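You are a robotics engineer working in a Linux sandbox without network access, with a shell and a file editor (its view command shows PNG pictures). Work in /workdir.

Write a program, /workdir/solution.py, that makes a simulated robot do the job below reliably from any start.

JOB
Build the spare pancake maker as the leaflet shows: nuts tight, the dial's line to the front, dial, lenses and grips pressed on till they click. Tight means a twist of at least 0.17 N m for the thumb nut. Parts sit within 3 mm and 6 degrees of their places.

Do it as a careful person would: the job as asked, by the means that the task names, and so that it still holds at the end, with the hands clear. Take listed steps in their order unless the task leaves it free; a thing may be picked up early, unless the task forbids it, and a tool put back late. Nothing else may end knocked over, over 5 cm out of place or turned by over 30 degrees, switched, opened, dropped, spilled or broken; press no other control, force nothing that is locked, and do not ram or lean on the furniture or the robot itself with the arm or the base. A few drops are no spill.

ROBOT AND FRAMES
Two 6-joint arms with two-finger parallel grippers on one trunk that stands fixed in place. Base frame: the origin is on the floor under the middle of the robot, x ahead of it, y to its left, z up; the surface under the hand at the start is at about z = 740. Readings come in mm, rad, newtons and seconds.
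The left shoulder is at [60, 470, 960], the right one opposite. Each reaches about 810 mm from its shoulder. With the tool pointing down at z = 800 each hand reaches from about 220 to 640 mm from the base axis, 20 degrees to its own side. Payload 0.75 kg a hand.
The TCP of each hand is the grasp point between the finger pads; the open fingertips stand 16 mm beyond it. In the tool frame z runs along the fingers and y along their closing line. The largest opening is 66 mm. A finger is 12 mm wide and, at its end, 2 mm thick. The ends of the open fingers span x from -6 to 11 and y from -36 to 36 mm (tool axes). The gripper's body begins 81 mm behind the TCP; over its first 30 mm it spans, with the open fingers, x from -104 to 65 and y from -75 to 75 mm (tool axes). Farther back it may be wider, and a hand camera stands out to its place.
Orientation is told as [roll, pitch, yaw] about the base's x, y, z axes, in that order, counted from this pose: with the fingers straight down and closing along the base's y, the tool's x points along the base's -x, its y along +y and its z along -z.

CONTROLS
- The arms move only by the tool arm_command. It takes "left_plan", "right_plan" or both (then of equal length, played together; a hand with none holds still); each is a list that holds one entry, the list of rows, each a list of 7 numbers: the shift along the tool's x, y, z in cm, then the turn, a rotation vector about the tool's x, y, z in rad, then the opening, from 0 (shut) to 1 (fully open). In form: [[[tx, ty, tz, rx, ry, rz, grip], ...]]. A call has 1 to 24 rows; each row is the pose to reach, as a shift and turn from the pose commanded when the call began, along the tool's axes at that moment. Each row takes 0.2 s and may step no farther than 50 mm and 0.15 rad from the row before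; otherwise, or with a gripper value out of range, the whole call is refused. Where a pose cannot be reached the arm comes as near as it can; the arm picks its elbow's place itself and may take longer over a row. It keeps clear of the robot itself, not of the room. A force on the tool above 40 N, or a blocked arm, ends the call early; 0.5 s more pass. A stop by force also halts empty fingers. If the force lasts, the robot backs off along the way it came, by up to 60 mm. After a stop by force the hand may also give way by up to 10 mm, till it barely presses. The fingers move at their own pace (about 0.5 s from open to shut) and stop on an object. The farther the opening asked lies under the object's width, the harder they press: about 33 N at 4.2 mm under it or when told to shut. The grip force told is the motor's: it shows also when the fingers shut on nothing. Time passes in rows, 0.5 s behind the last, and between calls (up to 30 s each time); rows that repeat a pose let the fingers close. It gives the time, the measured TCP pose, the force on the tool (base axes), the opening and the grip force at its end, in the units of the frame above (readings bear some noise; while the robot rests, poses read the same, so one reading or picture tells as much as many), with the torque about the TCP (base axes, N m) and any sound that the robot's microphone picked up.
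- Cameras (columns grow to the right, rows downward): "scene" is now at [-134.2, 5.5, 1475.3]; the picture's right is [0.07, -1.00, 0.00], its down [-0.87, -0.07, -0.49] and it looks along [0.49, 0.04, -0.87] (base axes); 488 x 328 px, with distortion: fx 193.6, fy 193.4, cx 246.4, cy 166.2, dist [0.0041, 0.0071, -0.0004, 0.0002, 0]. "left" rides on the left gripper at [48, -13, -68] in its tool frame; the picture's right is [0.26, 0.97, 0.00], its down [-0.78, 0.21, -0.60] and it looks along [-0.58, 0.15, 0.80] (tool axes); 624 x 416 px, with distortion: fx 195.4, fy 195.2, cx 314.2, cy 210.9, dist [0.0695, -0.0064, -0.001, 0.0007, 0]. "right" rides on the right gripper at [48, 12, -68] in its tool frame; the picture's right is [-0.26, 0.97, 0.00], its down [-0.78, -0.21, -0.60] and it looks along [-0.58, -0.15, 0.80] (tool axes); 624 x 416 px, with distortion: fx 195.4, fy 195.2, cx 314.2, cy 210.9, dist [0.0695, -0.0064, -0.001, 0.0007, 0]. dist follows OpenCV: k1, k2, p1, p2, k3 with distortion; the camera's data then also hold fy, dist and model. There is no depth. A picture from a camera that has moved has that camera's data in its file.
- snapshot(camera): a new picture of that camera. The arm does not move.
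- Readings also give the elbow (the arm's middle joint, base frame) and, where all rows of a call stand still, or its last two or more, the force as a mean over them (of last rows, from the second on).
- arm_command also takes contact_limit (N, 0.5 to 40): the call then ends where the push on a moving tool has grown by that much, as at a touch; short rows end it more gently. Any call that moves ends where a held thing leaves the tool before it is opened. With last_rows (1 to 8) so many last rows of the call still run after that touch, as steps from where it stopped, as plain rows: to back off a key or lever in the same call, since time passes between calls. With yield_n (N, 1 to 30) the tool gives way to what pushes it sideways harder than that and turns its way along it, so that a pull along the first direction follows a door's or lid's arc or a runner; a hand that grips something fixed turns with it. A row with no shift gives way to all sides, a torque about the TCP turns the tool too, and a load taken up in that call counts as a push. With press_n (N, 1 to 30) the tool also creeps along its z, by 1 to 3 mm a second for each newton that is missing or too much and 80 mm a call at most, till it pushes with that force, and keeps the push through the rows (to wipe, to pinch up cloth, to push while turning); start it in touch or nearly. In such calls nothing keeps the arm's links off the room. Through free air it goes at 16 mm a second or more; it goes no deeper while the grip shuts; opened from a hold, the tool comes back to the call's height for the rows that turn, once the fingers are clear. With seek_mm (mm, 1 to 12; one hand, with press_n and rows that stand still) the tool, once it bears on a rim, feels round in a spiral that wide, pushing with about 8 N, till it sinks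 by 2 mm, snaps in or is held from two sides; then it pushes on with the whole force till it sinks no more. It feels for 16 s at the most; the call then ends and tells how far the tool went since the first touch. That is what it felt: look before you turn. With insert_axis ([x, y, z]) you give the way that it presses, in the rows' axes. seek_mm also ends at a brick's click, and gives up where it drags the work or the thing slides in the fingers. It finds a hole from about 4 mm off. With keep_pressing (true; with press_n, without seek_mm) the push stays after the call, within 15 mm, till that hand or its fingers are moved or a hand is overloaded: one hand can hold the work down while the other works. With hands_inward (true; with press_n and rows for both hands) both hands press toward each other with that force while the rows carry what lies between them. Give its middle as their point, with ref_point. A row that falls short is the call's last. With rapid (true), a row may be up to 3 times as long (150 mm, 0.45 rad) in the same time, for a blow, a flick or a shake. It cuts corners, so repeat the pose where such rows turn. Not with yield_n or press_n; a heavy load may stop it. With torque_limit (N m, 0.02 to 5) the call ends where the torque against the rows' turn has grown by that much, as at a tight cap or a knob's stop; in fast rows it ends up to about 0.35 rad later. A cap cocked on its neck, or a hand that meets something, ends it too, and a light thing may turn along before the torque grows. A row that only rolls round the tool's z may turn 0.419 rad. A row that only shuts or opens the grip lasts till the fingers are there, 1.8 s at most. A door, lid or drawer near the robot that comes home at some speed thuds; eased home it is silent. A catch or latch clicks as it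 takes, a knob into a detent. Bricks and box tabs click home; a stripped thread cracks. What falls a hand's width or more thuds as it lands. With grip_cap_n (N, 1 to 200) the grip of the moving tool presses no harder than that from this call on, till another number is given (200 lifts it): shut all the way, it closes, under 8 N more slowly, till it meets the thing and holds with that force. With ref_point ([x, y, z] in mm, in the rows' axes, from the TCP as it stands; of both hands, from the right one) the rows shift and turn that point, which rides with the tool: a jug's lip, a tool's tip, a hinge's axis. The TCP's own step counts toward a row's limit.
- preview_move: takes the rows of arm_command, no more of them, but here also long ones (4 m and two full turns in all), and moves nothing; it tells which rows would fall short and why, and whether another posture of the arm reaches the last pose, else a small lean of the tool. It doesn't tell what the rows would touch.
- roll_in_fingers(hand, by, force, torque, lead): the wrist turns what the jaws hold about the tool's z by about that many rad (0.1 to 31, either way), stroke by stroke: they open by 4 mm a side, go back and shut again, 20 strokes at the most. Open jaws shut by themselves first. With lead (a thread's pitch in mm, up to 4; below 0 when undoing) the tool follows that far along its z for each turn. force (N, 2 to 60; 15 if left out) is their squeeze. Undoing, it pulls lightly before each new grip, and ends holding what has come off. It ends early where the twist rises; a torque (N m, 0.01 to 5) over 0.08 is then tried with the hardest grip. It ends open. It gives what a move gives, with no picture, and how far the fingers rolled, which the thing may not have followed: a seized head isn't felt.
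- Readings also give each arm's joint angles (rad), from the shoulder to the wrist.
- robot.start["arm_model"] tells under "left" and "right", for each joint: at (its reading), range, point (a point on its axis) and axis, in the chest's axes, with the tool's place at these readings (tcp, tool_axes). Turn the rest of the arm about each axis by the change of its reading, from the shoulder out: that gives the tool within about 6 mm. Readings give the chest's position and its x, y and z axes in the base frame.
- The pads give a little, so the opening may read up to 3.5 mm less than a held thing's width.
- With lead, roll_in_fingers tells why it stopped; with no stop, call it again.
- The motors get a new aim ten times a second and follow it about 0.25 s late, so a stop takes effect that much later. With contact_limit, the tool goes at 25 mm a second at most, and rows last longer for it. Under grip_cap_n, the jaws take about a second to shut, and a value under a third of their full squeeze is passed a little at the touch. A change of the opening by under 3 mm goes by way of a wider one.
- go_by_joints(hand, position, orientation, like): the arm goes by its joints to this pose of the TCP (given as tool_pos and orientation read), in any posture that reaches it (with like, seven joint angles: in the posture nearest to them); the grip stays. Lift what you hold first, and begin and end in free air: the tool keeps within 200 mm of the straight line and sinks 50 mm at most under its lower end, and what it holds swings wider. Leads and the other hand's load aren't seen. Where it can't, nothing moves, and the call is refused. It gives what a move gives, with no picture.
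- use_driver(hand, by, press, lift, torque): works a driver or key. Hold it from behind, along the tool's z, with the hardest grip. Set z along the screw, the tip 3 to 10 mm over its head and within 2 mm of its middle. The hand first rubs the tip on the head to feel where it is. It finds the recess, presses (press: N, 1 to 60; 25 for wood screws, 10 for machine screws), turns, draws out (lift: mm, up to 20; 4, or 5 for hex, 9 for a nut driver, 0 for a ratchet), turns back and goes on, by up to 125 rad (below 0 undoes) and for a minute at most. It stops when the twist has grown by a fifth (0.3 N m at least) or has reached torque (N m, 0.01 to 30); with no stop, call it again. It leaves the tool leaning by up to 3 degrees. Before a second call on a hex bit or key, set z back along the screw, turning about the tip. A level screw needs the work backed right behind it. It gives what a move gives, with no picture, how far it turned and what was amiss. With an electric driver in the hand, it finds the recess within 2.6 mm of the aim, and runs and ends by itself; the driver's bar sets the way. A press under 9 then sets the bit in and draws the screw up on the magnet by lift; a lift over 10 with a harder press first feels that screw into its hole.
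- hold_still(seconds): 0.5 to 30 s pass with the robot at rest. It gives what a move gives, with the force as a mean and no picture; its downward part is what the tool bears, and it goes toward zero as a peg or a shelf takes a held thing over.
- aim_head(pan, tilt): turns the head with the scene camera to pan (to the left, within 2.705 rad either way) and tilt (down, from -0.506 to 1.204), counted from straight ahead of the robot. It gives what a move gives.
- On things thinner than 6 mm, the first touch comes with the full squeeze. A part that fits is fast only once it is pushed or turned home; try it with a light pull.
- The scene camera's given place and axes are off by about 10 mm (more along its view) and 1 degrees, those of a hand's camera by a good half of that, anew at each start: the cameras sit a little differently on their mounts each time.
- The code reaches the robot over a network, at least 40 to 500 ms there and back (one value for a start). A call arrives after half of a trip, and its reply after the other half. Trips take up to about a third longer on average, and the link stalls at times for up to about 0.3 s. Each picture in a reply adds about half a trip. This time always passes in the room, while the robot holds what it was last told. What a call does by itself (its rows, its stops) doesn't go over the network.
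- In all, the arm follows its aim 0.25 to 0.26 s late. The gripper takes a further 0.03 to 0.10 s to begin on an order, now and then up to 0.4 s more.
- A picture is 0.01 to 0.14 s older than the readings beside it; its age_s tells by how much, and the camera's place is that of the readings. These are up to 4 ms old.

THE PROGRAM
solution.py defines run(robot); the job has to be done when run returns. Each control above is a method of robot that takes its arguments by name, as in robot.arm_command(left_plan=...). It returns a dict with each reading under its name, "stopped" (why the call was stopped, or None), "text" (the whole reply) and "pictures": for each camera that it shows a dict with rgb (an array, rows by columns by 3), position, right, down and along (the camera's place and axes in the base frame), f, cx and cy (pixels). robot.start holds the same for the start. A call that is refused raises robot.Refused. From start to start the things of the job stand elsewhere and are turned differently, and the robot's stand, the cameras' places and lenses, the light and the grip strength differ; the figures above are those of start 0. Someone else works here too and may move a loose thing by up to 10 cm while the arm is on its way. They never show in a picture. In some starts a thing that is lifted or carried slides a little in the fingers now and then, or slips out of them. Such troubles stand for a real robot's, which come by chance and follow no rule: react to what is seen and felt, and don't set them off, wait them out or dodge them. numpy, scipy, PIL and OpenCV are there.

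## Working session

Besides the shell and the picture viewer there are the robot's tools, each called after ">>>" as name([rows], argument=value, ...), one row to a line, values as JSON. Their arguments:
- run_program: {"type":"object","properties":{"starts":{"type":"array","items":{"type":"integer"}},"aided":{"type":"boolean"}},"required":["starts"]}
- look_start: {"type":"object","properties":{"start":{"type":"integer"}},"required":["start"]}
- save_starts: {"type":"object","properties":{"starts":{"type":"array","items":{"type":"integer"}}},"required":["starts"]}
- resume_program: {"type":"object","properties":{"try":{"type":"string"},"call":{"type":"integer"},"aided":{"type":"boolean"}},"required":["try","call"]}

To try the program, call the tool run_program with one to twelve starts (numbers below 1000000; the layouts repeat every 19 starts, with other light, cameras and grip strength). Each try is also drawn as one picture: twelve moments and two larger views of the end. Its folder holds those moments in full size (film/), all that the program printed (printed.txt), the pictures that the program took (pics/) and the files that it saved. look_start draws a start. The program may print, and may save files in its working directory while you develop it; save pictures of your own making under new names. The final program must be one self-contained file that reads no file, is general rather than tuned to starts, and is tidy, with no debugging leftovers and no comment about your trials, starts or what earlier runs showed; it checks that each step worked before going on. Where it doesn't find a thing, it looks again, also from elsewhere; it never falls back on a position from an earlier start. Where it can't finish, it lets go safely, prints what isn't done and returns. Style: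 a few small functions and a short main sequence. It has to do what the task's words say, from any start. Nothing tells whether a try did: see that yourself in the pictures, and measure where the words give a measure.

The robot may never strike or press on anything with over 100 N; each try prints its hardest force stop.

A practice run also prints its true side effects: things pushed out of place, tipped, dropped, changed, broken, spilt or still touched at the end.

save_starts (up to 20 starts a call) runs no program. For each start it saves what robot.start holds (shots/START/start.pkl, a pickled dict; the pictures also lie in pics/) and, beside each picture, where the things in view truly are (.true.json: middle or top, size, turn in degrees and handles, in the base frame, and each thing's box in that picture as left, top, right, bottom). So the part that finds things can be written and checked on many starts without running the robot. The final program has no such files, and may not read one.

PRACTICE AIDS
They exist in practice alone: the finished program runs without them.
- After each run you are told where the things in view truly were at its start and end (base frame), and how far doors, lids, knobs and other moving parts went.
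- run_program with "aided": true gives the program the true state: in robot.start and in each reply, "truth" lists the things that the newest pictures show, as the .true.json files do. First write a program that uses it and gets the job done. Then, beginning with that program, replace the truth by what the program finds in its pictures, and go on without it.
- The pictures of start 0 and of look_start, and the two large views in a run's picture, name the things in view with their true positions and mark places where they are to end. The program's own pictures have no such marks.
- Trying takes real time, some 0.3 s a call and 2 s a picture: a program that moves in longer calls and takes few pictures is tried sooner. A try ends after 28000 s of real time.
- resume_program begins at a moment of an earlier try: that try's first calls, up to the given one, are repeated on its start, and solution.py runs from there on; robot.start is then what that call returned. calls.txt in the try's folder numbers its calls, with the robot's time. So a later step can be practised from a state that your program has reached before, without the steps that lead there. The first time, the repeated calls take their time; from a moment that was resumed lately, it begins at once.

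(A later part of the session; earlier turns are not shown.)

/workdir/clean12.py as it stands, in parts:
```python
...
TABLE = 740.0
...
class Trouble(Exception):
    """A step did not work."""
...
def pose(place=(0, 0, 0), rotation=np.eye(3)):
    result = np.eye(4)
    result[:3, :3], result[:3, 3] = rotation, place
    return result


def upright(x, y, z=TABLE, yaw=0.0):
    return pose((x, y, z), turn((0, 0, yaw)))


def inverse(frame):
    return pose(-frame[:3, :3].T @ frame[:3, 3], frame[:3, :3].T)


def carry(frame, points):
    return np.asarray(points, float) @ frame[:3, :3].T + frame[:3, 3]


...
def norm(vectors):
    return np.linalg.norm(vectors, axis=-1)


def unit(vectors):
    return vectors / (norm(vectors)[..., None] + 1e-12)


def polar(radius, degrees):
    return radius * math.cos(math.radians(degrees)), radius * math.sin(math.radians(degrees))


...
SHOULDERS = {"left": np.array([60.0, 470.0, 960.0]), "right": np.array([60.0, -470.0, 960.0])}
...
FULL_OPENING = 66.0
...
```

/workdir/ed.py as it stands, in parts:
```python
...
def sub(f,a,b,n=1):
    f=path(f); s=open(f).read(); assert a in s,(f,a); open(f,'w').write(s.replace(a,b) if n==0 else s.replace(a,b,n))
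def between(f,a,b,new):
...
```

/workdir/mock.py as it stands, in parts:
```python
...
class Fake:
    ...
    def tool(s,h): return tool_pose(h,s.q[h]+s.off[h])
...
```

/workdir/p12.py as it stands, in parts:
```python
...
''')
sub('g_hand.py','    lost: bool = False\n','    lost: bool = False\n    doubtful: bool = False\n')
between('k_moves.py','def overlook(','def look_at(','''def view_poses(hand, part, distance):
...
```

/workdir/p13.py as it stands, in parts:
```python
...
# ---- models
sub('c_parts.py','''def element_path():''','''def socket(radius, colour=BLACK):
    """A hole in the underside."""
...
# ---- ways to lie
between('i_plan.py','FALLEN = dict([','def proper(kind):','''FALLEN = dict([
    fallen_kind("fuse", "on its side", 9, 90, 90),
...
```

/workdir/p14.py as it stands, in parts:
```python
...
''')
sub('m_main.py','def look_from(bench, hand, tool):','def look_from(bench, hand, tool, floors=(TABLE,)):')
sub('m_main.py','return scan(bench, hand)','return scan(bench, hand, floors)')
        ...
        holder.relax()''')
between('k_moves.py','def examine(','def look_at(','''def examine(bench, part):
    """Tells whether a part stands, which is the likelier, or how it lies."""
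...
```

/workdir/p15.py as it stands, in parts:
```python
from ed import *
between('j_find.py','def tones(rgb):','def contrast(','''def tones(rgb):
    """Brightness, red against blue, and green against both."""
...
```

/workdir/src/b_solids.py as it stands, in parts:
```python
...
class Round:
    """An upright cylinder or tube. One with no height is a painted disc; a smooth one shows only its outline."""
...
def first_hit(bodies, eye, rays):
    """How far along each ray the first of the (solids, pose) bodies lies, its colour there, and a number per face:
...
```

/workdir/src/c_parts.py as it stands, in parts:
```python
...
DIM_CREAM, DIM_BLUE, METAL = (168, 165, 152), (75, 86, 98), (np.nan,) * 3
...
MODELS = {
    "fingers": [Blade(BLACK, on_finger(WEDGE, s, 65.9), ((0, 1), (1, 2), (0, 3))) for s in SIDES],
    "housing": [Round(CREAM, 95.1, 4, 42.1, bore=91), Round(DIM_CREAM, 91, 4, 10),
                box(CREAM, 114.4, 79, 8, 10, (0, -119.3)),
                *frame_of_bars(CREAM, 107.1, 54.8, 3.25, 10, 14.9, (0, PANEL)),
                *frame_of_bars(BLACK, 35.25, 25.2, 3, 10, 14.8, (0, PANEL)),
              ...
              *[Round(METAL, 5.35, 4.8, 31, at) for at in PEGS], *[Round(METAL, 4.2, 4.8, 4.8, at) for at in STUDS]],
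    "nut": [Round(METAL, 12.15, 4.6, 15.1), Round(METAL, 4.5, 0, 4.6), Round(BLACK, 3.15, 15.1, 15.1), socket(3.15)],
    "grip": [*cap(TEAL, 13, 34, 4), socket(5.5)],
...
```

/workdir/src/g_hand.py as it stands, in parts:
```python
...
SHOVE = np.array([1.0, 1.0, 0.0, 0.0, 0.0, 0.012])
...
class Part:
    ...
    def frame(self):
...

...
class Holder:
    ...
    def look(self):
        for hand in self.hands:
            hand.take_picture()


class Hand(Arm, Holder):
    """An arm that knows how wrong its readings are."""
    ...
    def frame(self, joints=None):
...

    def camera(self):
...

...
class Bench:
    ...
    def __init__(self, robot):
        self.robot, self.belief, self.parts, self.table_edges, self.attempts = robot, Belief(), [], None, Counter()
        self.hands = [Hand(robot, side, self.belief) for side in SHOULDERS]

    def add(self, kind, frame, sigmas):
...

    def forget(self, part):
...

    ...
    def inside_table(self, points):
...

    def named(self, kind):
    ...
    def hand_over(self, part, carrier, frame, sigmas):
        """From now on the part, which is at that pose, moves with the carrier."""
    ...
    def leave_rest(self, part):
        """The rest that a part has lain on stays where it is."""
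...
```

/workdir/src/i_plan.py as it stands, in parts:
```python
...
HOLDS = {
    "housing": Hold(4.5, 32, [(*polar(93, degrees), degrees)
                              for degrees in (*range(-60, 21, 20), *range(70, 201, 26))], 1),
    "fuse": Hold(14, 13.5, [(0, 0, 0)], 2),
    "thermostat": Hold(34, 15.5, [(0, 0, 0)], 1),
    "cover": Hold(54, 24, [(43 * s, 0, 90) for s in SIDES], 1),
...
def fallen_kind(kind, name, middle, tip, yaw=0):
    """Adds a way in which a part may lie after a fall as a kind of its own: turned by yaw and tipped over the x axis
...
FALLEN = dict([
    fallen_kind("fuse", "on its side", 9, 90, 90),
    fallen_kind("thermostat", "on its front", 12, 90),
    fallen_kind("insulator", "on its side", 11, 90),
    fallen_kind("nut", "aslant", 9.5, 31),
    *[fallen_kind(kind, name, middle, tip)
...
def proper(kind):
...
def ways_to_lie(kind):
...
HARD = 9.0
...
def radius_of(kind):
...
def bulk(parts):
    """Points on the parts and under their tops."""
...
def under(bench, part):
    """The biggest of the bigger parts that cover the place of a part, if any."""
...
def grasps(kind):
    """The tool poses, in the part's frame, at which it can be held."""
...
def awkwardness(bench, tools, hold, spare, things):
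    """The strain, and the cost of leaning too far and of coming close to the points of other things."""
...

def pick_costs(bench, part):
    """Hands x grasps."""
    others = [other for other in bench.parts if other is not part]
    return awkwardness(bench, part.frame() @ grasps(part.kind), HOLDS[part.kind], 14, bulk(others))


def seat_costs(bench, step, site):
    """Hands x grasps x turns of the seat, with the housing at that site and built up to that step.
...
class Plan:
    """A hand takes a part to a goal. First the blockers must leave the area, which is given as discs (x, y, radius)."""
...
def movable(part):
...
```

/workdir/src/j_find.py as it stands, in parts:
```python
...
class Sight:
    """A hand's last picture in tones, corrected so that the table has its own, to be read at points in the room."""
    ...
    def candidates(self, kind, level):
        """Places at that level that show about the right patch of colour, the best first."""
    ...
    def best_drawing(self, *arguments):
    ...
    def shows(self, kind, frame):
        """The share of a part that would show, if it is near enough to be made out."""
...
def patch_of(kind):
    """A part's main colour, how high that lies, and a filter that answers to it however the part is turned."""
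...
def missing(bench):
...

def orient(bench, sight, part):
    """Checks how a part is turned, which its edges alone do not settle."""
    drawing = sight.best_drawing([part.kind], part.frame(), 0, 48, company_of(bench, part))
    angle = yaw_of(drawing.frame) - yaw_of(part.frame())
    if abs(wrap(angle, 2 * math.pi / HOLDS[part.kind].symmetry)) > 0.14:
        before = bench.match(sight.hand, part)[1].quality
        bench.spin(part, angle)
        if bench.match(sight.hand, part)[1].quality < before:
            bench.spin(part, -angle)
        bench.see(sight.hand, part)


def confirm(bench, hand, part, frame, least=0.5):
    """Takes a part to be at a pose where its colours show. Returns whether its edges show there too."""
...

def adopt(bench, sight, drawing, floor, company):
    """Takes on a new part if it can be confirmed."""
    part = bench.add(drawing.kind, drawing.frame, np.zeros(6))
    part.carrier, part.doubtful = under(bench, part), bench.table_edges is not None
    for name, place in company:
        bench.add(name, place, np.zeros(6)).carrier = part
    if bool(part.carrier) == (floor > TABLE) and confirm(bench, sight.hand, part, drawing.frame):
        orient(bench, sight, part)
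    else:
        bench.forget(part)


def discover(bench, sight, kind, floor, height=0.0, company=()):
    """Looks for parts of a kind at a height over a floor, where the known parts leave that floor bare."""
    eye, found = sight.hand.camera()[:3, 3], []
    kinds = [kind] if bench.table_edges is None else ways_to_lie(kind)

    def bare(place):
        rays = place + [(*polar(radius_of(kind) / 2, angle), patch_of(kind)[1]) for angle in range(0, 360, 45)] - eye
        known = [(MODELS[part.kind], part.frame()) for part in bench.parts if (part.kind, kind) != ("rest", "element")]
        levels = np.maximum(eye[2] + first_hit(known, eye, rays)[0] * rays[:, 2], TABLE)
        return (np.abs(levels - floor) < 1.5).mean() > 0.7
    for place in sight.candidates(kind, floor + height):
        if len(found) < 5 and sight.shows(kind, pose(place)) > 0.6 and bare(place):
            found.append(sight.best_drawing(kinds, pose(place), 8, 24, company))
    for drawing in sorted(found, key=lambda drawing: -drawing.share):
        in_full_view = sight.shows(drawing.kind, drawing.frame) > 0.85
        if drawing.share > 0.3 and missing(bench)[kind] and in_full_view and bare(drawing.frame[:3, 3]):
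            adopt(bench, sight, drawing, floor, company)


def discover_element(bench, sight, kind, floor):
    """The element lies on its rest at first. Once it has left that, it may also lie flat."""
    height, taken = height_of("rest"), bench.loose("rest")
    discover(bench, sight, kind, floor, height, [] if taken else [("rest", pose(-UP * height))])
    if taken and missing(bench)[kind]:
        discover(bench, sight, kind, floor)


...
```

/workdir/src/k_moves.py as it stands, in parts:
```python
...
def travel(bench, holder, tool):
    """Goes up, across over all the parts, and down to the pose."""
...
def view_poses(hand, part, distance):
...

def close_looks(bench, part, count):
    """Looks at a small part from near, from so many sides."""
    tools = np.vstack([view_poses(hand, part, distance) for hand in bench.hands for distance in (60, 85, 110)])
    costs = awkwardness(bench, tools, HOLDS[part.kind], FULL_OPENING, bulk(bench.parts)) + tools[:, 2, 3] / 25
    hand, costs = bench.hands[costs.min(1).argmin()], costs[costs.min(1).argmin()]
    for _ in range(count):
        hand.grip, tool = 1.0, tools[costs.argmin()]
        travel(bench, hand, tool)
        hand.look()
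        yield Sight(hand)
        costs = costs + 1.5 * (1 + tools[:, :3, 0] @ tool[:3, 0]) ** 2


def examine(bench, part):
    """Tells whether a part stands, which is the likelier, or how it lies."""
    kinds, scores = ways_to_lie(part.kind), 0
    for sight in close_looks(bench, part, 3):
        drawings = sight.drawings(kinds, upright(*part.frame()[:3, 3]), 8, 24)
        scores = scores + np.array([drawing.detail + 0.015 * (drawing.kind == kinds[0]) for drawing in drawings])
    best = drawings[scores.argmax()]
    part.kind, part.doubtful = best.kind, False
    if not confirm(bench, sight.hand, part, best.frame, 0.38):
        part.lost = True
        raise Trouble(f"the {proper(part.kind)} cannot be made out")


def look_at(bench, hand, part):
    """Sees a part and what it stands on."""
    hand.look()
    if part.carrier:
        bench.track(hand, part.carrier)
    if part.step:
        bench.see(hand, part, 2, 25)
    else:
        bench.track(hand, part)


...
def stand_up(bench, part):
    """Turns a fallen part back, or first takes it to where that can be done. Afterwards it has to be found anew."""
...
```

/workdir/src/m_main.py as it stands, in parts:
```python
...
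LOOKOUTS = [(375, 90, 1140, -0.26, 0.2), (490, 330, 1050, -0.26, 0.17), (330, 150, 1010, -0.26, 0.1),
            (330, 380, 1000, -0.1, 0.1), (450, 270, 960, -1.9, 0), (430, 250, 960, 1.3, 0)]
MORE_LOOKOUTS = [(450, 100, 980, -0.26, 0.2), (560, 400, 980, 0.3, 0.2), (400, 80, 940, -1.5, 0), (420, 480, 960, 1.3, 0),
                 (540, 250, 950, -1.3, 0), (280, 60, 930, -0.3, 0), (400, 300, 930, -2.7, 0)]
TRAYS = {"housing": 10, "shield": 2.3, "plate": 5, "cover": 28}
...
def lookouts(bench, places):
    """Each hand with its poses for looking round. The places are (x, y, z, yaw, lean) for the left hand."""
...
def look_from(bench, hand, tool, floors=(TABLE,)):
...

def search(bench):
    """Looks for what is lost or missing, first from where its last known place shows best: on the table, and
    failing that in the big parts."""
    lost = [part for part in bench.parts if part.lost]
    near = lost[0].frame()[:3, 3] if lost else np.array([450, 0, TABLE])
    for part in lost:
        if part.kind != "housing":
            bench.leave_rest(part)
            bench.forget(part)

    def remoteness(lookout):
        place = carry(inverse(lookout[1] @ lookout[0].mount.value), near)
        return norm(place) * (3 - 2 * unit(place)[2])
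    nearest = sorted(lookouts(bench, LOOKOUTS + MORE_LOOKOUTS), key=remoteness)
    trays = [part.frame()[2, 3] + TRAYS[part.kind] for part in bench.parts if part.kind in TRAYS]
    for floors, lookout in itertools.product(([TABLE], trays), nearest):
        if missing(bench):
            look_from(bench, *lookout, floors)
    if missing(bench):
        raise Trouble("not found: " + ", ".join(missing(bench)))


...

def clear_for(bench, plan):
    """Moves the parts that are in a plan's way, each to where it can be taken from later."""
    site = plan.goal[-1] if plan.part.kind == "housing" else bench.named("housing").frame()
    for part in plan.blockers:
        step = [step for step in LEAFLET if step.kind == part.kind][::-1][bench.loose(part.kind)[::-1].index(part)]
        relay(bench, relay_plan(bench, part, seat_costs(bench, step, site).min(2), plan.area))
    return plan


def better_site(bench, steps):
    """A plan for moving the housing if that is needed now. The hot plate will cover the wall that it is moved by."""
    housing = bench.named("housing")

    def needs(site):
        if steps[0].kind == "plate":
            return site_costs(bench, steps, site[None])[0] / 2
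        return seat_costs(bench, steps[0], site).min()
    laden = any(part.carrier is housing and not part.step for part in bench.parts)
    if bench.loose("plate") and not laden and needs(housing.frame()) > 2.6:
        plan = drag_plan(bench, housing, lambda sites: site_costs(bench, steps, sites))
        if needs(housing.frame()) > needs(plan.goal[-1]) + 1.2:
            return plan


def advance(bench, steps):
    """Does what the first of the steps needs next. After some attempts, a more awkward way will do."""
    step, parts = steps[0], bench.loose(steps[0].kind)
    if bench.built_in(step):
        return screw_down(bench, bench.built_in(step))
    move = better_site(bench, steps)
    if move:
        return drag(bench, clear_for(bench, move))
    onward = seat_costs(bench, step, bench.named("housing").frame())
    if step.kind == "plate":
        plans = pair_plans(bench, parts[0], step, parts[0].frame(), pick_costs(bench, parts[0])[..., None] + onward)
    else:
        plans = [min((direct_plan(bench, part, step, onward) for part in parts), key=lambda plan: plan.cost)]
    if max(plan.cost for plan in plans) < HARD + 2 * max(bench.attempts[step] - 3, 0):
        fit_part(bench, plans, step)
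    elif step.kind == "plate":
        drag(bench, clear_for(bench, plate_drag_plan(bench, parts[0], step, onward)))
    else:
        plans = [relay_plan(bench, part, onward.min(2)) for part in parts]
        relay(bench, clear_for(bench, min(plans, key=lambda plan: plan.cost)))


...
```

```bash
cd /workdir; grep -E "FINAL|TROUBLE|== |====|found|rejected|EXAMINE|  is |END|truth \[\(" runs/032_start58/trace.txt | cut -c1-220 | head -80; echo; grep -E "FINAL|TROUBLE|== |====|found|rejected|EXAMINE|  is |END" runs/032_start61/trace.txt | cut -c1-220 | tail -n +18 | head -20; cat t60.py; cat mock.py
```

```text
[4 p1 8s] found plate [ 498. -331. 740.] -2 share 0.92 detail 0.69
[4 p1 8s] found shield [542.2 232.8 740. ] 29 share 0.91 detail 0.75
[4 p1 8s] found element [453.3 428.8 760. ] -76 share 0.80 detail 0.79
[4 p1 8s] found cover [385.5 209.2 740. ] -104 share 0.90 detail 0.82
[6 p2 18s] found housing [552. 13.7 740. ] -87 share 0.72 detail 0.34
[8 p3 25s] found thermostat [284. -67.2 740. ] -14 share 0.88 detail 0.76
[8 p3 25s] found dial [416.8 311.3 740. ] -56 share 0.91 detail 0.85
[8 p3 25s] found fuse [296.5 202.6 740. ] 69 share 0.91 detail 0.83
[8 p3 25s] found nut [355.9 -9.6 740. ] 2 share 0.83 detail 0.86
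[8 p3 25s] found nut [335.8 -61.4 740. ] -4 share 0.77 detail 0.81
[8 p3 25s] found red lens [321.7 143.7 740. ] 6 share 0.92 detail 0.85
[8 p3 25s] found green lens [317.1 94.9 740. ] 0 share 0.80 detail 0.72
[21 p8 63s] found insulator [ 522.6 -177.6 740. ] -1 share 0.93 detail 0.92
[21 p8 63s] found insulator [ 627.5 -172.5 740. ] -2 share 0.91 detail 0.83
[23 p9 68s] found insulator [ 373.3 -172. 740. ] 2 share 0.83 detail 0.86
[23 p9 68s] found grip [ 436.5 -120.9 740. ] -1 share 0.92 detail 0.88
[23 p9 68s] found grip [ 319.2 -187. 740. ] 1 share 0.58 detail 0.76
[30 p12 88s] == relay ('nut', 'left', 4.6, ([352.4, -10. , 739.7]), '->', ([565., 350., 740.]), 'lean', 0)
[51 p17 129s] == relay ('nut', 'right', 2.8, ([331.3, -61.1, 739.8]), '->', ([ 315., -125., 740.]), 'lean', 0)
[69 p22 159s] == relay ('green lens', 'left', 4.9, ([315. , 95.4, 739.9]), '->', ([340., 300., 740.]), 'lean', 0)
[89 p27 194s] == relay ('grip', 'right', 10.5, ([ 434.7, -121.2, 740.1]), '->', ([ 440., -175., 740.]), 'lean', 0)
[110 p32 228s] == drag ('housing', 'right', 15.7, ([549.3, 13.5, 739.9]), '->', ([412.1, -7. , 740. ]), 'lean', 14)
[133 p35 269s] == relay ('nut', 'right', 3.9, ([ 313.7, -125.2, 740. ]), '->', ([ 490., -475., 740.]), 'lean', 0)
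[153 p40 312s] == relay ('insulator', 'right', 4.6, ([ 371.8, -172.3, 740. ]), '->', ([ 565., -475., 740.]), 'lean', 0)
[161 p43 325s] !!!! TROUBLE the insulator has slipped ['work', 'advance', 'clear_for', 'relay', 'pick', 'check_hold']
[177 p48 355s] EXAMINE insulator [ 373.3 -170.5 740. ] truth ([367.0, -171.0, 753.0], 0, 160.0)
[177 p48 355s] == relay ('insulator', 'right', 4.6, ([ 373.9, -170.6, 740.1]), '->', ([ 565., -475., 740.]), 'lean', 0)
[187 p51 383s] !!!! TROUBLE an arm halted: stopped in row 8 (right hand): the held thing left the tool; the commanded pose is now the measured one ['work', 'advance', 'clear_for', 'relay', 'put_down', 'touch_down', 'trav
[195 p53 398s] found insulator [ 378.7 -158.7 740. ] 0 share 0.91 detail 0.83
[202 p56 416s] EXAMINE insulator [ 378.7 -158.7 740. ] truth ([373.0, -158.0, 753.0], 0, 154.0)
[202 p56 416s] == relay ('grip', 'right', 11.3, ([ 439.4, -175.2, 740. ]), '->', ([ 565., -450., 740.]), 'lean', 0)
[219 p61 456s] == relay ('grip', 'right', 3.8, ([ 317.3, -186.1, 740.4]), '->', ([ 415., -475., 740.]), 'lean', 0)
[237 p66 487s] == relay ('insulator', 'right', 5.8, ([ 379.6, -157.9, 740. ]), '->', ([ 340., -450., 740.]), 'lean', 7)
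[254 p71 517s] == drag ('plate', 'right', 22.4, ([ 482.8, -330.9, 739.6]), '->', ([ 378.8, -217. , 740. ]), 'lean', 0)
[275 p74 555s] == fit_part ('plate', 'left', 5.5, ([ 390.6, -209.1, 740. ]), '->', ([ 0., 0., 42.]), 'lean', 28) ('plate', 'right', 1.5, ([ 390.6, -209.1, 740. ]), '->', ([ 0., 0., 42.]), 'lean', 0)
[317 p86 629s] FINAL plate [-0.3 0.8 0.2] [ 0.1 -0. 0.1] truth (([-0.9, -0.4, 42. ]), 180, 0) wall 849 cpu 102
[317 p86 629s] == fit_part ('nut', 'left', 1.5, ([566.5, 350.2, 740. ]), '->', ([-76.4, -76.4, 53. ]), 'lean', 0)
[331 p89 654s] ==== DROP nut ('table', 0.75, 8) [565. 350. 740.] 2.7580466242005146
[336 p89 669s] !!!! TROUBLE dropped on purpose ['work', 'advance', 'fit_part']
[339 p90 674s] rejected nut (aslant) [698.8 228.4 740. ] share 0.53 detail 0.27
[339 p90 674s] rejected nut (aslant) [697.7 168.6 740. ] share 0.50 detail 0.16
[339 p90 674s] rejected nut (aslant) [698.7 168.6 740. ] share 0.44 detail 0.11
[339 p90 674s] rejected nut [690.8 216.3 740. ] share 0.42 detail 0.23
[339 p90 674s] rejected nut (aslant) [180.5 335.8 740. ] share 0.32 detail 0.20
[341 p91 681s] rejected nut (aslant) [703.8 227. 740. ] share 0.48 detail 0.24
[341 p91 681s] rejected nut (on its side) [700.2 163.7 740. ] share 0.42 detail 0.09
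[341 p91 681s] rejected nut (aslant) [701.3 216.3 740. ] share 0.38 detail 0.11
[343 p92 685s] rejected nut (on its side) [232.8 583.8 740. ] share 0.50 detail 0.27
[343 p92 685s] rejected nut (on its side) [564.2 357.2 740. ] share 0.50 detail 0.34
[345 p93 692s] rejected nut (aslant) [696.6 166.2 740. ] share 0.55 detail 0.23
[345 p93 692s] rejected nut (aslant) [701.3 228.4 740. ] share 0.51 detail 0.22
[345 p93 692s] found nut (on its side) [766.9 215.5 740. ] 168 share 0.50 detail 0.31
[351 p96 706s] EXAMINE nut (on its side) [766.9 215.5 740. ] truth ([563.0, 355.0, 750.0], 47, -11.0)
[351 p96 706s] == relay ('nut (on its side)', 'left', inf, ([756.4, 199. , 740. ]), '->', ([565., 350., 740.]), 'lean', 48)
[351 p96 706s] !!!! TROUBLE the nut (on its side) is out of reach ['work', 'set_right', 'stand_up', 'relay']
[351 p96 706s] truth [('thumb nut', [563.0, 355.0, 750.0], 47)]
[351 p96 706s] == relay ('nut (on its side)', 'left', inf, ([756.4, 199. , 740. ]), '->', ([565., 350., 740.]), 'lean', 48)
[351 p96 706s] !!!! TROUBLE the nut (on its side) is out of reach ['work', 'set_right', 'stand_up', 'relay']
[351 p96 706s] truth [('thumb nut', [563.0, 355.0, 750.0], 47)]
[351 p96 706s] == relay ('nut (on its side)', 'left', inf, ([756.4, 199. , 740. ]), '->', ([565., 350., 740.]), 'lean', 48)
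[351 p96 706s] !!!! TROUBLE the nut (on its side) is out of reach ['work', 'set_right', 'stand_up', 'relay']
[351 p96 706s] truth [('thumb nut', [563.0, 355.0, 750.0], 47)]
[351 p96 706s] == relay ('nut (on its side)', 'left', inf, ([756.4, 199. , 740. ]), '->', ([565., 350., 740.]), 'lean', 48)
[351 p96 706s] !!!! TROUBLE the nut (on its side) is out of reach ['work', 'set_right', 'stand_up', 'relay']
[351 p96 706s] truth [('thumb nut', [563.0, 355.0, 750.0], 47)]
[351 p96 706s] == relay ('nut (on its side)', 'left', inf, ([756.4, 199. , 740. ]), '->', ([565., 350., 740.]), 'lean', 48)
[351 p96 706s] !!!! TROUBLE the nut (on its side) is out of reach ['work', 'set_right', 'stand_up', 'relay']
[351 p96 706s] truth [('thumb nut', [563.0, 355.0, 750.0], 47)]
[351 p96 706s] == relay ('nut (on its side)', 'left', inf, ([756.4, 199. , 740. ]), '->', ([565., 350., 740.]), 'lean', 48)
[351 p96 706s] !!!! TROUBLE the nut (on its side) is out of reach ['work', 'set_right', 'stand_up', 'relay']
[351 p96 706s] truth [('thumb nut', [563.0, 355.0, 750.0], 47)]
[351 p96 706s] == relay ('nut (on its side)', 'left', inf, ([756.4, 199. , 740. ]), '->', ([565., 350., 740.]), 'lean', 48)
[351 p96 706s] !!!! TROUBLE the nut (on its side) is out of reach ['work', 'set_right', 'stand_up', 'relay']
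[351 p96 706s] truth [('thumb nut', [563.0, 355.0, 750.0], 47)]
[351 p96 706s] == relay ('nut (on its side)', 'left', inf, ([756.4, 199. , 740. ]), '->', ([565., 350., 740.]), 'lean', 48)
[351 p96 706s] !!!! TROUBLE the nut (on its side) is out of reach ['work', 'set_right', 'stand_up', 'relay']
[351 p96 706s] truth [('thumb nut', [563.0, 355.0, 750.0], 47)]
[351 p96 706s] == relay ('nut (on its side)', 'left', inf, ([756.4, 199. , 740. ]), '->', ([565., 350., 740.]), 'lean', 48)
[351 p96 706s] !!!! TROUBLE the nut (on its side) is out of reach ['work', 'set_right', 'stand_up', 'relay']
[351 p96 706s] truth [('thumb nut', [563.0, 355.0, 750.0], 47)]

[30 p12 87s] == fit_part ('fuse', 'left', 4.4, ([420.2, 328.4, 740. ]), '->', ([ -34., -126., 10.]), 'lean', 0)
[40 p15 108s] ==== DROP fuse ('table', 0.6, 70) [440. 325. 740.] 2.1380710924186155
[44 p15 119s] !!!! TROUBLE dropped on purpose ['work', 'advance', 'fit_part']
[47 p16 123s] found fuse [397.7 256.4 740. ] 125 share 0.87 detail 0.73
[55 p19 147s] EXAMINE fuse [397.7 256.4 740. ] truth ([389.0, 264.0, 748.0], 0, -55.0)
[55 p19 147s] == relay ('fuse', 'left', 92.6, ([395.7, 258.3, 740. ]), '->', ([440., 325., 740.]), 'lean', 14)
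[55 p19 147s] !!!! TROUBLE the fuse is out of reach ['work', 'advance', 'relay']
[55 p19 147s] == relay ('fuse', 'left', 92.6, ([395.7, 258.3, 740. ]), '->', ([440., 325., 740.]), 'lean', 14)
[55 p19 147s] !!!! TROUBLE the fuse is out of reach ['work', 'advance', 'relay']
[55 p19 147s] == relay ('fuse', 'left', 92.6, ([395.7, 258.3, 740. ]), '->', ([440., 325., 740.]), 'lean', 14)
[55 p19 147s] !!!! TROUBLE the fuse is out of reach ['work', 'advance', 'relay']
[55 p19 147s] == relay ('fuse', 'left', 92.6, ([395.7, 258.3, 740. ]), '->', ([440., 325., 740.]), 'lean', 14)
[55 p19 147s] !!!! TROUBLE the fuse is out of reach ['work', 'advance', 'relay']
[55 p19 147s] == relay ('fuse', 'left', 92.6, ([395.7, 258.3, 740. ]), '->', ([440., 325., 740.]), 'lean', 14)
[55 p19 147s] !!!! TROUBLE the fuse is out of reach ['work', 'advance', 'relay']
[55 p19 147s] == relay ('fuse', 'left', 92.6, ([395.7, 258.3, 740. ]), '->', ([440., 325., 740.]), 'lean', 14)
[55 p19 147s] !!!! TROUBLE the fuse is out of reach ['work', 'advance', 'relay']
[55 p19 147s] == relay ('fuse', 'left', 92.6, ([395.7, 258.3, 740. ]), '->', ([440., 325., 740.]), 'lean', 14)
[55 p19 147s] !!!! TROUBLE the fuse is out of reach ['work', 'advance', 'relay']
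[55 p19 147s] == relay ('fuse', 'left', 92.6, ([395.7, 258.3, 740. ]), '->', ([440., 325., 740.]), 'lean', 14)
from t59 import *
np.set_printoptions(suppress=True,linewidth=200,precision=2)
def triples(runs):
    out=[]
    for run in runs:
        C=closes(run); out+=[C[i:i+3] for i in range(0,len(C)-2,3)]
    return out
def label(r):
    t=r['truth'][1]; return 'up' if t<30 else 'down' if t>150 else 'side'
def report(T,score):
    for tr in T:
        r=tr[0][1]; kinds=ways_to_lie(r['kind']); S=0
        for h,rr in tr:
            D=Sight(h).drawings(kinds,upright(*r['frame'][:3,3]),8,24); S=S+np.array([score(d) for d in D])
        res={}
        for d,s in zip(D,S):
            A=(d.frame@FALLEN.get(d.kind,np.eye(4)))[:3,2]
            k='up' if A[2]>.9 else 'down' if A[2]<-.9 else 'side' if label(r)!='side' or A[:2]@unit(r['axis'][:2])>.9 else 'flip' if A[:2]@unit(r['axis'][:2])<-.9 else 'other'
            res[k]=max(res.get(k,-9),s/3)
        best=max(res,key=res.get); print(r['pic'],r['h'][0],proper(r['kind']).ljust(10),label(r).ljust(4),'OK ' if best==label(r) else 'BAD',f'{res[label(r)]-max(v for k,v in res.items() if k!=label(r)):+.3f}',' '.join(f'{k}={v:.3f}' for k,v in res.items()))
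if __name__=='__main__': report(triples(['031_start0','031_start5']),lambda d:d.share)
"""Offline fake robot. usage: python mock.py START [FIRST=n] [event ...]; events: move:kind:nth_picture_near  slip:kind[:mm of travel]  slide:kind"""
import sys,os,pickle,json,glob,subprocess
N=int(sys.argv[1]); ARGS=sys.argv[2:]
sys.path.insert(0,'/workdir'); from tools import load,truth
START0,TRUTH=load(N),truth(N)
d=f'/workdir/mock/m_start{N}_{"_".join(ARGS).replace(":","-").replace(" ","")}'; os.makedirs(d,exist_ok=True); os.chdir(d)
exec(compile(''.join(open(f).read() for f in sorted(glob.glob('/workdir/src/[a-y]_*.py'))+['/workdir/x/lib.py']+os.environ.get('X','').split()),'sol','exec'))
EDGE=[235,205,240,238,245,255,258,250,235,278,205,275,245,243,250,280,295,298,205]
rng=np.random.default_rng(N)
class Thing:
    def __init__(s,kind,F): s.kind,s.F,s.on,s.by,s.step,s.tw=kind,F,None,[],None,0
    def frame(s): return s.on.frame()@s.F if s.on else s.F
class Fake:
    class Refused(Exception): pass
    def __init__(s):
        s.things=[Thing(k,F) for k,F in true_parts(TRUTH)]
        s.things.append(Thing('rest',shifted(s.get('element').F,-20*UP)))
        s.edge=ConvexHull(np.vstack([[(x,y) for x in (EDGE[N%19],800) for y in (-620,660)]]+[carry(t.F,relief(t.kind))[:,:2] for t in s.things])).equations
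        for k in missing(type('B',(),{'parts':[type('P',(),{'kind':t.kind,'lost':False}) for t in s.things]})).elements(): s.things.append(Thing(k,s.free(upright(380,-250),100,13)))
        s.q={h:np.delete(START0[h+'_joint angles'],2)*MIRROR[h] for h in SHOULDERS}; s.cmd={h:tool_pose(h,q) for h,q in s.q.items()}
        s.off={h:rng.normal(0,0.025,6) for h in s.q}; s.open={h:65.9 for h in s.q}; s.hold={h:None for h in s.q}; s.twist={h:0 for h in s.q}; s.t=0; s.heard=''
        s.told={h:inverse(s.cmd[h])@View(START0['pictures'][h]).told for h in s.q}; s.mount={h:nudged(m,rng.normal(0,1,6)*(2,2,3,.004,.004,.004)) for h,m in s.told.items()}
        s.start=START0; s.rays={}; s.events=[a.split(':') for a in ARGS if ':' in a]
    def get(s,k): return next(t for t in s.things if t.kind==k)
    def free(s,F,r,size,me=None):
        P=cKDTree(np.vstack([carry(t.frame(),relief(t.kind))[:,:2] for t in s.things if t is not me and t.on is None]))
        for k in range(3000):
            G=shifted(F,(*polar(rng.uniform(.4,1)*r,rng.uniform(0,360)),0))@upright(0,0,0,rng.uniform(-.4,.4))
            pts=carry(G,relief(me.kind)[::5])[:,:2] if me else G[None,:2,3]
            if P.query(pts)[0].min()>size+12-k/200 and (pts@s.edge[:,:2].T+s.edge[:,2]).max()<0: return G
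        return F
    def tool(s,h): return tool_pose(h,s.q[h]+s.off[h])
    def reply(s,stopped=None):
        r={'stopped':stopped,'t':s.t,'text':'heard: '+s.heard if s.heard else ''}; s.heard=''
        for h,q in s.q.items():
            T=tool_pose(h,q); r.update({h+'_tool_pos':T[:3,3].round(1).tolist(),h+'_orientation':Rotation.from_matrix(T[:3,:3]@DOWN).as_euler('xyz').tolist(),h+'_opening':s.open[h],h+'_joint angles':np.insert(q*MIRROR[h],2,0).tolist(),h+'_wrist_torque':[0,0,s.twist[h]]})
        return r
    def floor(s,t,F):
        H=s.get('housing').frame(); L=inverse(H)@F; steps=[x for x in LEAFLET if x.kind==t.kind and norm(x.seat[:2,3]-L[:2,3])<12]
        if steps:
            x=steps[0]; ok=norm(x.seat[:2,3]-L[:2,3])<1.5 or L[2,3]<x.seat[2,3]+x.gates[-1]-1
            return TABLE+x.seat[2,3]+(0 if ok else x.gates[-1]),x if ok else None
        if s.get('plate').step and norm(L[:2,3])<90: return TABLE+47,None
        if t.kind=='element' and norm(s.get('rest').F[:2,3]-F[:2,3])<25: return TABLE+20,None
        return TABLE,None
    def release(s,h,slip=False):
        t,_=s.hold[h]; s.hold[h]=None; t.by.remove(h)
        if t.by or t.step: return
        P=t.F@FALLEN.get(t.kind,np.eye(4)); e=s.event('tip',proper(t.kind))
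        if e and slip: s.events.remove(e); P=P@upright(0,0,0,rng.uniform(0,6.3))@pose(rotation=turn((math.radians(float((e+[90])[2])),0,0)))
        k=min(ways_to_lie(t.kind),key=lambda k:abs(math.acos(np.clip(P[2,2],-1,1))-math.acos(FALLEN.get(k,np.eye(4))[2,2])))
        if k!=t.kind:
            A=FALLEN.get(k,np.eye(4)); t.kind=k; c=carry(P,(0,0,9))
            t.F=upright(*c[:2],TABLE,math.atan2(P[1,2],P[0,2])-math.atan2(A[1,2],A[0,2]) if abs(A[2,2])<.5 else yaw_of(P)); print('now',k,t.F[:2,3])
        z,x=s.floor(t,t.F); H=s.get('housing'); t.F=upright(*t.F[:2,3],z,yaw_of(t.F))
        if x: t.step=x; t.F[:2,3]=carry(H.F,x.seat[:3,3])[:2]
        if t is not H and (x or z>TABLE+30): t.on,t.F=H,inverse(H.F)@t.F
    def event(s,name,kind):
        for e in s.events:
            if e[:2]==[name,kind]: return e
    def go(s,h,T,grip):
        q=joint_angles(h,T)
        if norm(step_between(T,tool_pose(h,q))[:3])>2: return 'out of reach'
        q0=s.q[h]; s.q[h]=q-own_sag(q); dq=s.q[h][5]-q0[5]; s.twist[h]=0.06*np.sign(dq) if abs(dq)>1e-3 else s.twist[h]
        if s.hold[h]:
            t,rel=s.hold[h]
            if t.kind=='nut' and t.step:
                z=t.F[2,3]-dq/6.283; t.F=upright(*t.F[:2,3],z,yaw_of(t.F)-dq); t.tw=max(47-z,0)*6.283*0.8; s.twist[h]+=t.tw
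            elif t.kind=='housing' or t.kind=='plate' and len(t.by)==1:
                F=s.tool(h)@rel; t.F=upright(*F[:2,3],TABLE,yaw_of(F))
            else:
                F=s.tool(h)@rel; z,x=s.floor(t,F)
                if F[2,2]<.9: z-=(skeleton(MODELS[t.kind])@F[2,:3]).min()
                if F[2,3]<z:
                    if x and x.finish=='click' and z-F[2,3]>3 and not t.tw: s.heard,t.tw='snap',1
                    s.q[h][1]+=(z-F[2,3])/jacobian(h,s.q[h],rel[:3,3])[2,1]; F=s.tool(h)@rel
                t.way+=norm(F[:3,3]-t.F[:3,3])/len(t.by); t.F=F; e=s.event('slip',t.kind)
                if e and t.way>float((e+[20])[2]): s.events.remove(e); s.release(h,True); s.open[h]=0; return 'the held thing left the tool'
                e=s.event('slide',t.kind)
                if e and t.way>float((e+[20])[2]): s.events.remove(e); s.hold[h]=(t,pose((2,0,3),about_y(0.08))@rel)
            if grip>0: s.release(h)
        if not s.hold[h]:
            was,s.open[h]=s.open[h],min(grip*66,65.9); P=carry(s.tool(h),PINCH)
            for t in s.things if grip==0 and was>0 else ():
                if t.kind in HOLDS and (not t.step or t.kind=='nut') and norm(carry(t.frame(),[(x,y,HOLDS[t.kind].height) for x,y,_ in HOLDS[t.kind].spots])-P).min()<5:
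                    if not t.step: t.F,t.on=t.frame(),None
                    s.hold[h]=(t,inverse(s.tool(h))@t.frame()); t.by.append(h); t.way=0; s.open[h]=np.ptp(carry(s.hold[h][1],skeleton(MODELS[t.kind]))[:,1])-1 if t.kind in FALLEN else HOLDS[t.kind].width-1; break
    def arm_command(s,left_plan=None,right_plan=None,grip_cap_n=None,torque_limit=None):
        P={h:p[0] for h,p in (('left',left_plan),('right',right_plan)) if p}; base=dict(s.cmd); n=len(next(iter(P.values()))); assert 0<n<=24 and all(len(p)==n for p in P.values()); tw0=dict(s.twist)
        noise={h:rng.normal(0,1,6)*(.4,.4,.1,0,0,0)*(np.abs(np.array(p)[:,:5]).max()>1e-6) for h,p in P.items()}
        for k in range(n):
            s.t+=0.2
            for h,p in P.items():
                T=nudged(base[h],np.array(p[k][:6])*(10,10,10,1,1,1)); st=step_between(s.cmd[h],T)
                if norm(st[:3])>50 or norm(st[3:])>(0.419 if np.abs(st[:5]).max()<1e-6 else 0.15): raise s.Refused(f'step {st}')
                s.cmd[h]=T; stop=s.go(h,nudged(T,noise[h]),p[k][6])
                if torque_limit and s.twist[h]-max(tw0[h],0.06)>torque_limit: stop='torque'
                if stop:
                    for g in P: s.cmd[g]=tool_pose(g,s.q[g])
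                    return s.reply(stop)
        s.t+=0.7
        for h in P:
            for t in s.things:
                e=s.event('move',t.kind)
                if e and not t.by and not t.step and 'trace' and sum(x.step is not None for x in s.things)>=int((e+[0])[2]) and norm(s.tool(h)[:3,3]-t.frame()[:3,3])<(120 if t.kind not in FOOTPRINTS else 190):
                    s.events.remove(e); t.F=s.free(t.F,100,0,t); print('moved',t.kind,t.F[:3,3])
        return s.reply()
    def go_by_joints(s,hand,position,orientation,like):
        s.cmd[hand]=pose(position,Rotation.from_euler('xyz',orientation).as_matrix()@DOWN); s.go(hand,s.cmd[hand],0 if s.hold[hand] else s.open[hand]/66); s.t+=1; return s.reply()
    def snapshot(s,camera):
        h=camera; pic=dict(START0['pictures'][h]); V=View(pic)
        if h not in s.rays: s.rays[h]=V.rays(np.stack(np.meshgrid(np.arange(624),np.arange(416)),-1))
        C=s.tool(h)@s.mount[h]; R=s.rays[h]@C[:3,:3].T; eye=C[:3,3]; depth=np.where(R[...,2]<-.01,(TABLE-eye[2])/np.minimum(R[...,2],-.01),1e5)
        P=eye+R*depth[...,None]; im=np.where(((P[...,:2]@s.edge[:,:2].T+s.edge[:,2]).max(-1)<0)[...,None],np.array(BLUE,float),(110.,100,95))
        for solids,F in [(MODELS[t.kind],t.frame()) for t in s.things]+[([Blade(BLACK,on_finger(WEDGE,k,s.open[h]),((0,1),(1,2),(2,3),(0,3))) for k in SIDES],s.tool(h))]:
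            for so in solids:
                pts=carry(inverse(C)@F,so.edges(carry(inverse(F),eye))[:,:3]); px=V.project(pts[pts[:,2]>5])
                if not len(px): continue
                (x0,y0),(x1,y1)=np.clip(px.min(0)-3,0,700).astype(int),np.clip(px.max(0)+4,0,700).astype(int); r=R[y0:y1,x0:x1]
                if not r.size: continue
                e,top=so.enter(carry(inverse(F),eye),r.reshape(-1,3)@F[:3,:3]); e,top=e.reshape(r.shape[:2]),top.reshape(r.shape[:2]); m=e<depth[y0:y1,x0:x1]
                depth[y0:y1,x0:x1][m]=e[m]; im[y0:y1,x0:x1][m]=np.where(top[m],1,.6)[:,None]*np.nan_to_num(so.colour,nan=170+10*(solids.index(so)%3))
        T=tool_pose(h,s.q[h])@s.told[h]; pic.update(rgb=np.clip(cv2.GaussianBlur(im,(0,0),.7)+rng.normal(0,1.5,im.shape),0,255).astype(np.uint8),position=T[:3,3],right=T[:3,0],down=T[:3,1],along=T[:3,2])
        inv={v[0]:(k,v[1]) for k,v in NAMES.items()}
        tr=[dict(name=inv[proper(t.kind)][0],centre=carry(t.frame(),(*-np.array(inv[proper(t.kind)][1]),0)).tolist(),foot_top_z=[t.frame()[2,3]],yaw=math.degrees(yaw_of(t.frame())),tilt=round(math.degrees(math.acos(np.clip((t.frame()@FALLEN.get(t.kind,np.eye(4)))[2,2],-1,1))))) for t in s.things if proper(t.kind) in inv]
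        return dict(pictures={h:pic},text='',stopped=None,truth=tr)
for a in ARGS:
    if '=' in a: exec(a)
F=Fake(); run(F)
print(N,ARGS,'t',round(F.t),'unused',F.events,'not in:',[t.kind for t in F.things if not t.step and t.kind not in('housing','rest')],'nuts',[round(t.tw,2) for t in F.things if t.kind=='nut'],'cpu',round(time.process_time()),'MB',__import__('resource').getrusage(0).ru_maxrss>>10)
```

```bash
cd /workdir; export OMP_NUM_THREADS=1; cp -r src src_old14; cat > p16.py <<'EOF'
from ed import *
sub('c_parts.py','"nut": [Round(METAL, 12.15, 4.6, 15.1), Round(METAL, 4.5, 0, 4.6),','"nut": [Round(METAL, 12.15, 5, 15.1), Round(METAL, 6, 0, 5),')
sub('i_plan.py','fallen_kind("nut", "aslant", 9.5, 31)','fallen_kind("nut", "aslant", 9.5, 47)')
sub('i_plan.py','''def pick_costs(bench, part):
    """Hands x grasps."""
    others = [other for other in bench.parts if other is not part]
''','''def pick_costs(bench, part, without=()):
    """Hands x grasps."""
    others = [other for other in bench.parts if other is not part and other not in without]
''')
sub('g_hand.py','''        self.hands = [Hand(robot, side, self.belief) for side in SHOULDERS]
''','''        self.hands, self.decoys = [Hand(robot, side, self.belief) for side in SHOULDERS], []
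''')
between('k_moves.py','def close_looks(','def look_at(','''def close_looks(bench, part, count):
    """Looks at a small part from near, from so many sides, if a hand can get there."""
    tools = np.vstack([view_poses(hand, part, distance) for hand in bench.hands for distance in (60, 85, 110)])
    costs = awkwardness(bench, tools, HOLDS[part.kind], FULL_OPENING, bulk(bench.parts)) + tools[:, 2, 3] / 25
    hand, costs = bench.hands[costs.min(1).argmin()], costs[costs.min(1).argmin()]
    for _ in range(count if np.isfinite(costs.min()) else 0):
        hand.grip, tool = 1.0, tools[costs.argmin()]
        travel(bench, hand, tool)
        hand.look()
        yield Sight(hand)
        costs = costs + 1.5 * (1 + tools[:, :3, 0] @ tool[:3, 0]) ** 2


def examine(bench, part):
    """Tells whether a part stands, which is the likelier, or how it lies. Returns whether it is there at all."""
    kinds, scores = ways_to_lie(part.kind), 0
    for sight in close_looks(bench, part, 3):
        drawings = sight.drawings(kinds, upright(*part.frame()[:3, 3]), 10, 24)
        scores = scores + np.array([drawing.detail + 0.015 * (drawing.kind == kinds[0]) for drawing in drawings]) / 3
    if np.max(scores) < 0.42:
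        return False
    best = drawings[scores.argmax()]
    part.kind, part.doubtful = best.kind, False
    return confirm(bench, sight.hand, part, best.frame, 0.38) or scores.max() > 0.55


''')
between('j_find.py','def adopt(','def discover_element(','''def adopt(bench, sight, drawing, floor, company):
    """Takes on a new part if it can be confirmed. One that may have fallen over is taken on for a closer look."""
    part = bench.add(drawing.kind, drawing.frame, np.zeros(6))
    part.carrier, part.doubtful = under(bench, part), bench.table_edges is not None
    for name, place in company:
        bench.add(name, place, np.zeros(6)).carrier = part
    if bool(part.carrier) != (floor > TABLE):
        bench.forget(part)
    elif needs_a_look(part):
        bench.hand_over(part, part.carrier, drawing.frame, 4 * SHOVE)
    elif confirm(bench, sight.hand, part, drawing.frame):
        orient(bench, sight, part)
    else:
        bench.forget(part)


def discover(bench, sight, kind, floor, height=0.0, company=()):
    """Looks for parts of a kind at a height over a floor, where the known parts leave that floor bare."""
    eye, found, at_first = sight.hand.camera()[:3, 3], [], bench.table_edges is None
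    kinds = [kind] if at_first else ways_to_lie(kind)

    def bare(place):
        if not at_first and (bench.inside_table(place) < -35 or any(norm(place - decoy) < 12 for decoy in bench.decoys)):
            return False
        rays = place + [(*polar(radius_of(kind) / 2, angle), patch_of(kind)[1]) for angle in range(0, 360, 45)] - eye
        known = [(MODELS[part.kind], part.frame()) for part in bench.parts if (part.kind, kind) != ("rest", "element")]
        levels = np.maximum(eye[2] + first_hit(known, eye, rays)[0] * rays[:, 2], TABLE)
        return (np.abs(levels - floor) < 1.5).mean() > 0.7
    for place in sight.candidates(kind, floor + height):
        if len(found) < 5 and sight.shows(kind, pose(place)) > 0.6 and bare(place):
            found.append(sight.best_drawing(kinds, pose(place), 8, 24, company))
    for drawing in sorted(found, key=lambda drawing: -drawing.share):
        in_full_view = sight.shows(drawing.kind, drawing.frame) > 0.85
        if drawing.share > 0.3 and missing(bench)[kind] and in_full_view and bare(drawing.frame[:3, 3]):
            adopt(bench, sight, drawing, floor, company)


''')
sub('j_find.py','''def orient(bench''','''def needs_a_look(part):
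    return part.doubtful and len(ways_to_lie(part.kind)) > 1


def orient(bench''')
between('m_main.py','def search(','def clear_for(','''def settle_doubts(bench):
    """Looks closely at the small parts that may have fallen over, or may be something else."""
    for part in filter(needs_a_look, bench.parts[:]):
        if not examine(bench, part):
            bench.decoys.append(part.frame()[:3, 3])
            bench.forget(part)


def search(bench):
    """Looks for what is lost or missing, first from where its last known place shows best: on the table, and
    failing that in the big parts."""
    unsure = [part for part in bench.parts if part.lost or needs_a_look(part)]
    near = unsure[0].frame()[:3, 3] if unsure else np.array([450, 0, TABLE])
    for part in unsure:
        if part.lost and part.kind != "housing":
            bench.leave_rest(part)
            bench.forget(part)

    def remoteness(lookout):
        place = carry(inverse(lookout[1] @ lookout[0].mount.value), near)
        return norm(place) * (3 - 2 * unit(place)[2])
    settle_doubts(bench)
    bench.decoys.clear()
    nearest = sorted(lookouts(bench, LOOKOUTS + MORE_LOOKOUTS), key=remoteness)
    trays = [part.frame()[2, 3] + TRAYS[part.kind] for part in bench.parts if part.kind in TRAYS]
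    for floors, lookout in itertools.product(([TABLE], trays), nearest):
        if missing(bench):
            look_from(bench, *lookout, floors)
            settle_doubts(bench)
    if missing(bench):
        raise Trouble("not found: " + ", ".join(missing(bench)))


def set_right(bench):
    """Stands the parts that have fallen over up again."""
    for _ in range(8):
        fallen = [part for part in bench.parts if part.kind in FALLEN]
        if not fallen:
            return
        free_up(bench, fallen[0])
        stand_up(bench, fallen[0])
        search(bench)
    raise Trouble(f"the {proper(fallen[0].kind)} cannot be stood up")


''')
sub('m_main.py','''def better_site(''','''def free_up(bench, part):
    """Moves a neighbour away if that keeps the fingers from a part."""
    place, reach = part.frame()[:2, 3], radius_of(part.kind)
    close = [other for other in bench.parts if movable(other) and other is not part and other.kind not in FALLEN
             and norm(other.frame()[:2, 3] - place) < reach + radius_of(other.kind) + 25]
    if close and pick_costs(bench, part).min() > pick_costs(bench, part, close).min() + HARD:
        worst = min(close, key=lambda other: pick_costs(bench, part, [other]).min() + pick_costs(bench, other).min())
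        clear_for(bench, Plan(0, part, None, None, None, [worst], [(*place, reach)]))


def better_site(''')
sub('m_main.py','''    onward = seat_costs(bench, step, bench.named("housing").frame())
''','''    free_up(bench, min(parts, key=lambda part: pick_costs(bench, part).min()))
    onward = seat_costs(bench, step, bench.named("housing").frame())
''')
EOF
python p16.py; cat ed.py; python t65.py 031_start0 031_start5 032_start58 032_start61
```

```text
def path(f): return f if '/' in f else 'src/'+f+('' if f.endswith('.py') else '.py')
def sub(f,a,b,n=1):
    f=path(f); s=open(f).read(); assert a in s,(f,a); open(f,'w').write(s.replace(a,b) if n==0 else s.replace(a,b,n))
def between(f,a,b,new):
    f=path(f); s=open(f).read(); i=s.index(a); j=s.index(b,i) if b else len(s); open(f,'w').write(s[:i]+new+s[j:])
20 nut side 0.57 +0.202 flip | 33 grip side 0.74 +0.038 flip | 41 grip up 0.74 +0.211 down | 49 red lens side 0.89 -0.002 flip | 57 red lens up 0.89 -0.002 down | 65 nut side 0.70 +0.276 flip | 73 nut down 0.77 +0.170 up | 84 nut side 0.62 +0.266 flip | 92 nut up 0.77 +0.123 down | 18 insulator side 0.72 +0.130 flip | 26 insulator up 0.84 +0.379 side | 34 green lens side 0.81 +0.026 flip | 42 green lens up 0.82 +0.018 down | 51 dial side 0.64 +0.003 flip | 46 insulator up 0.78 +0.312 side | 54 insulator up 0.77 +0.297 side | 94 nut aslant 0.17 -0.176 side | 17 fuse up 0.81 +0.184 side | 
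```

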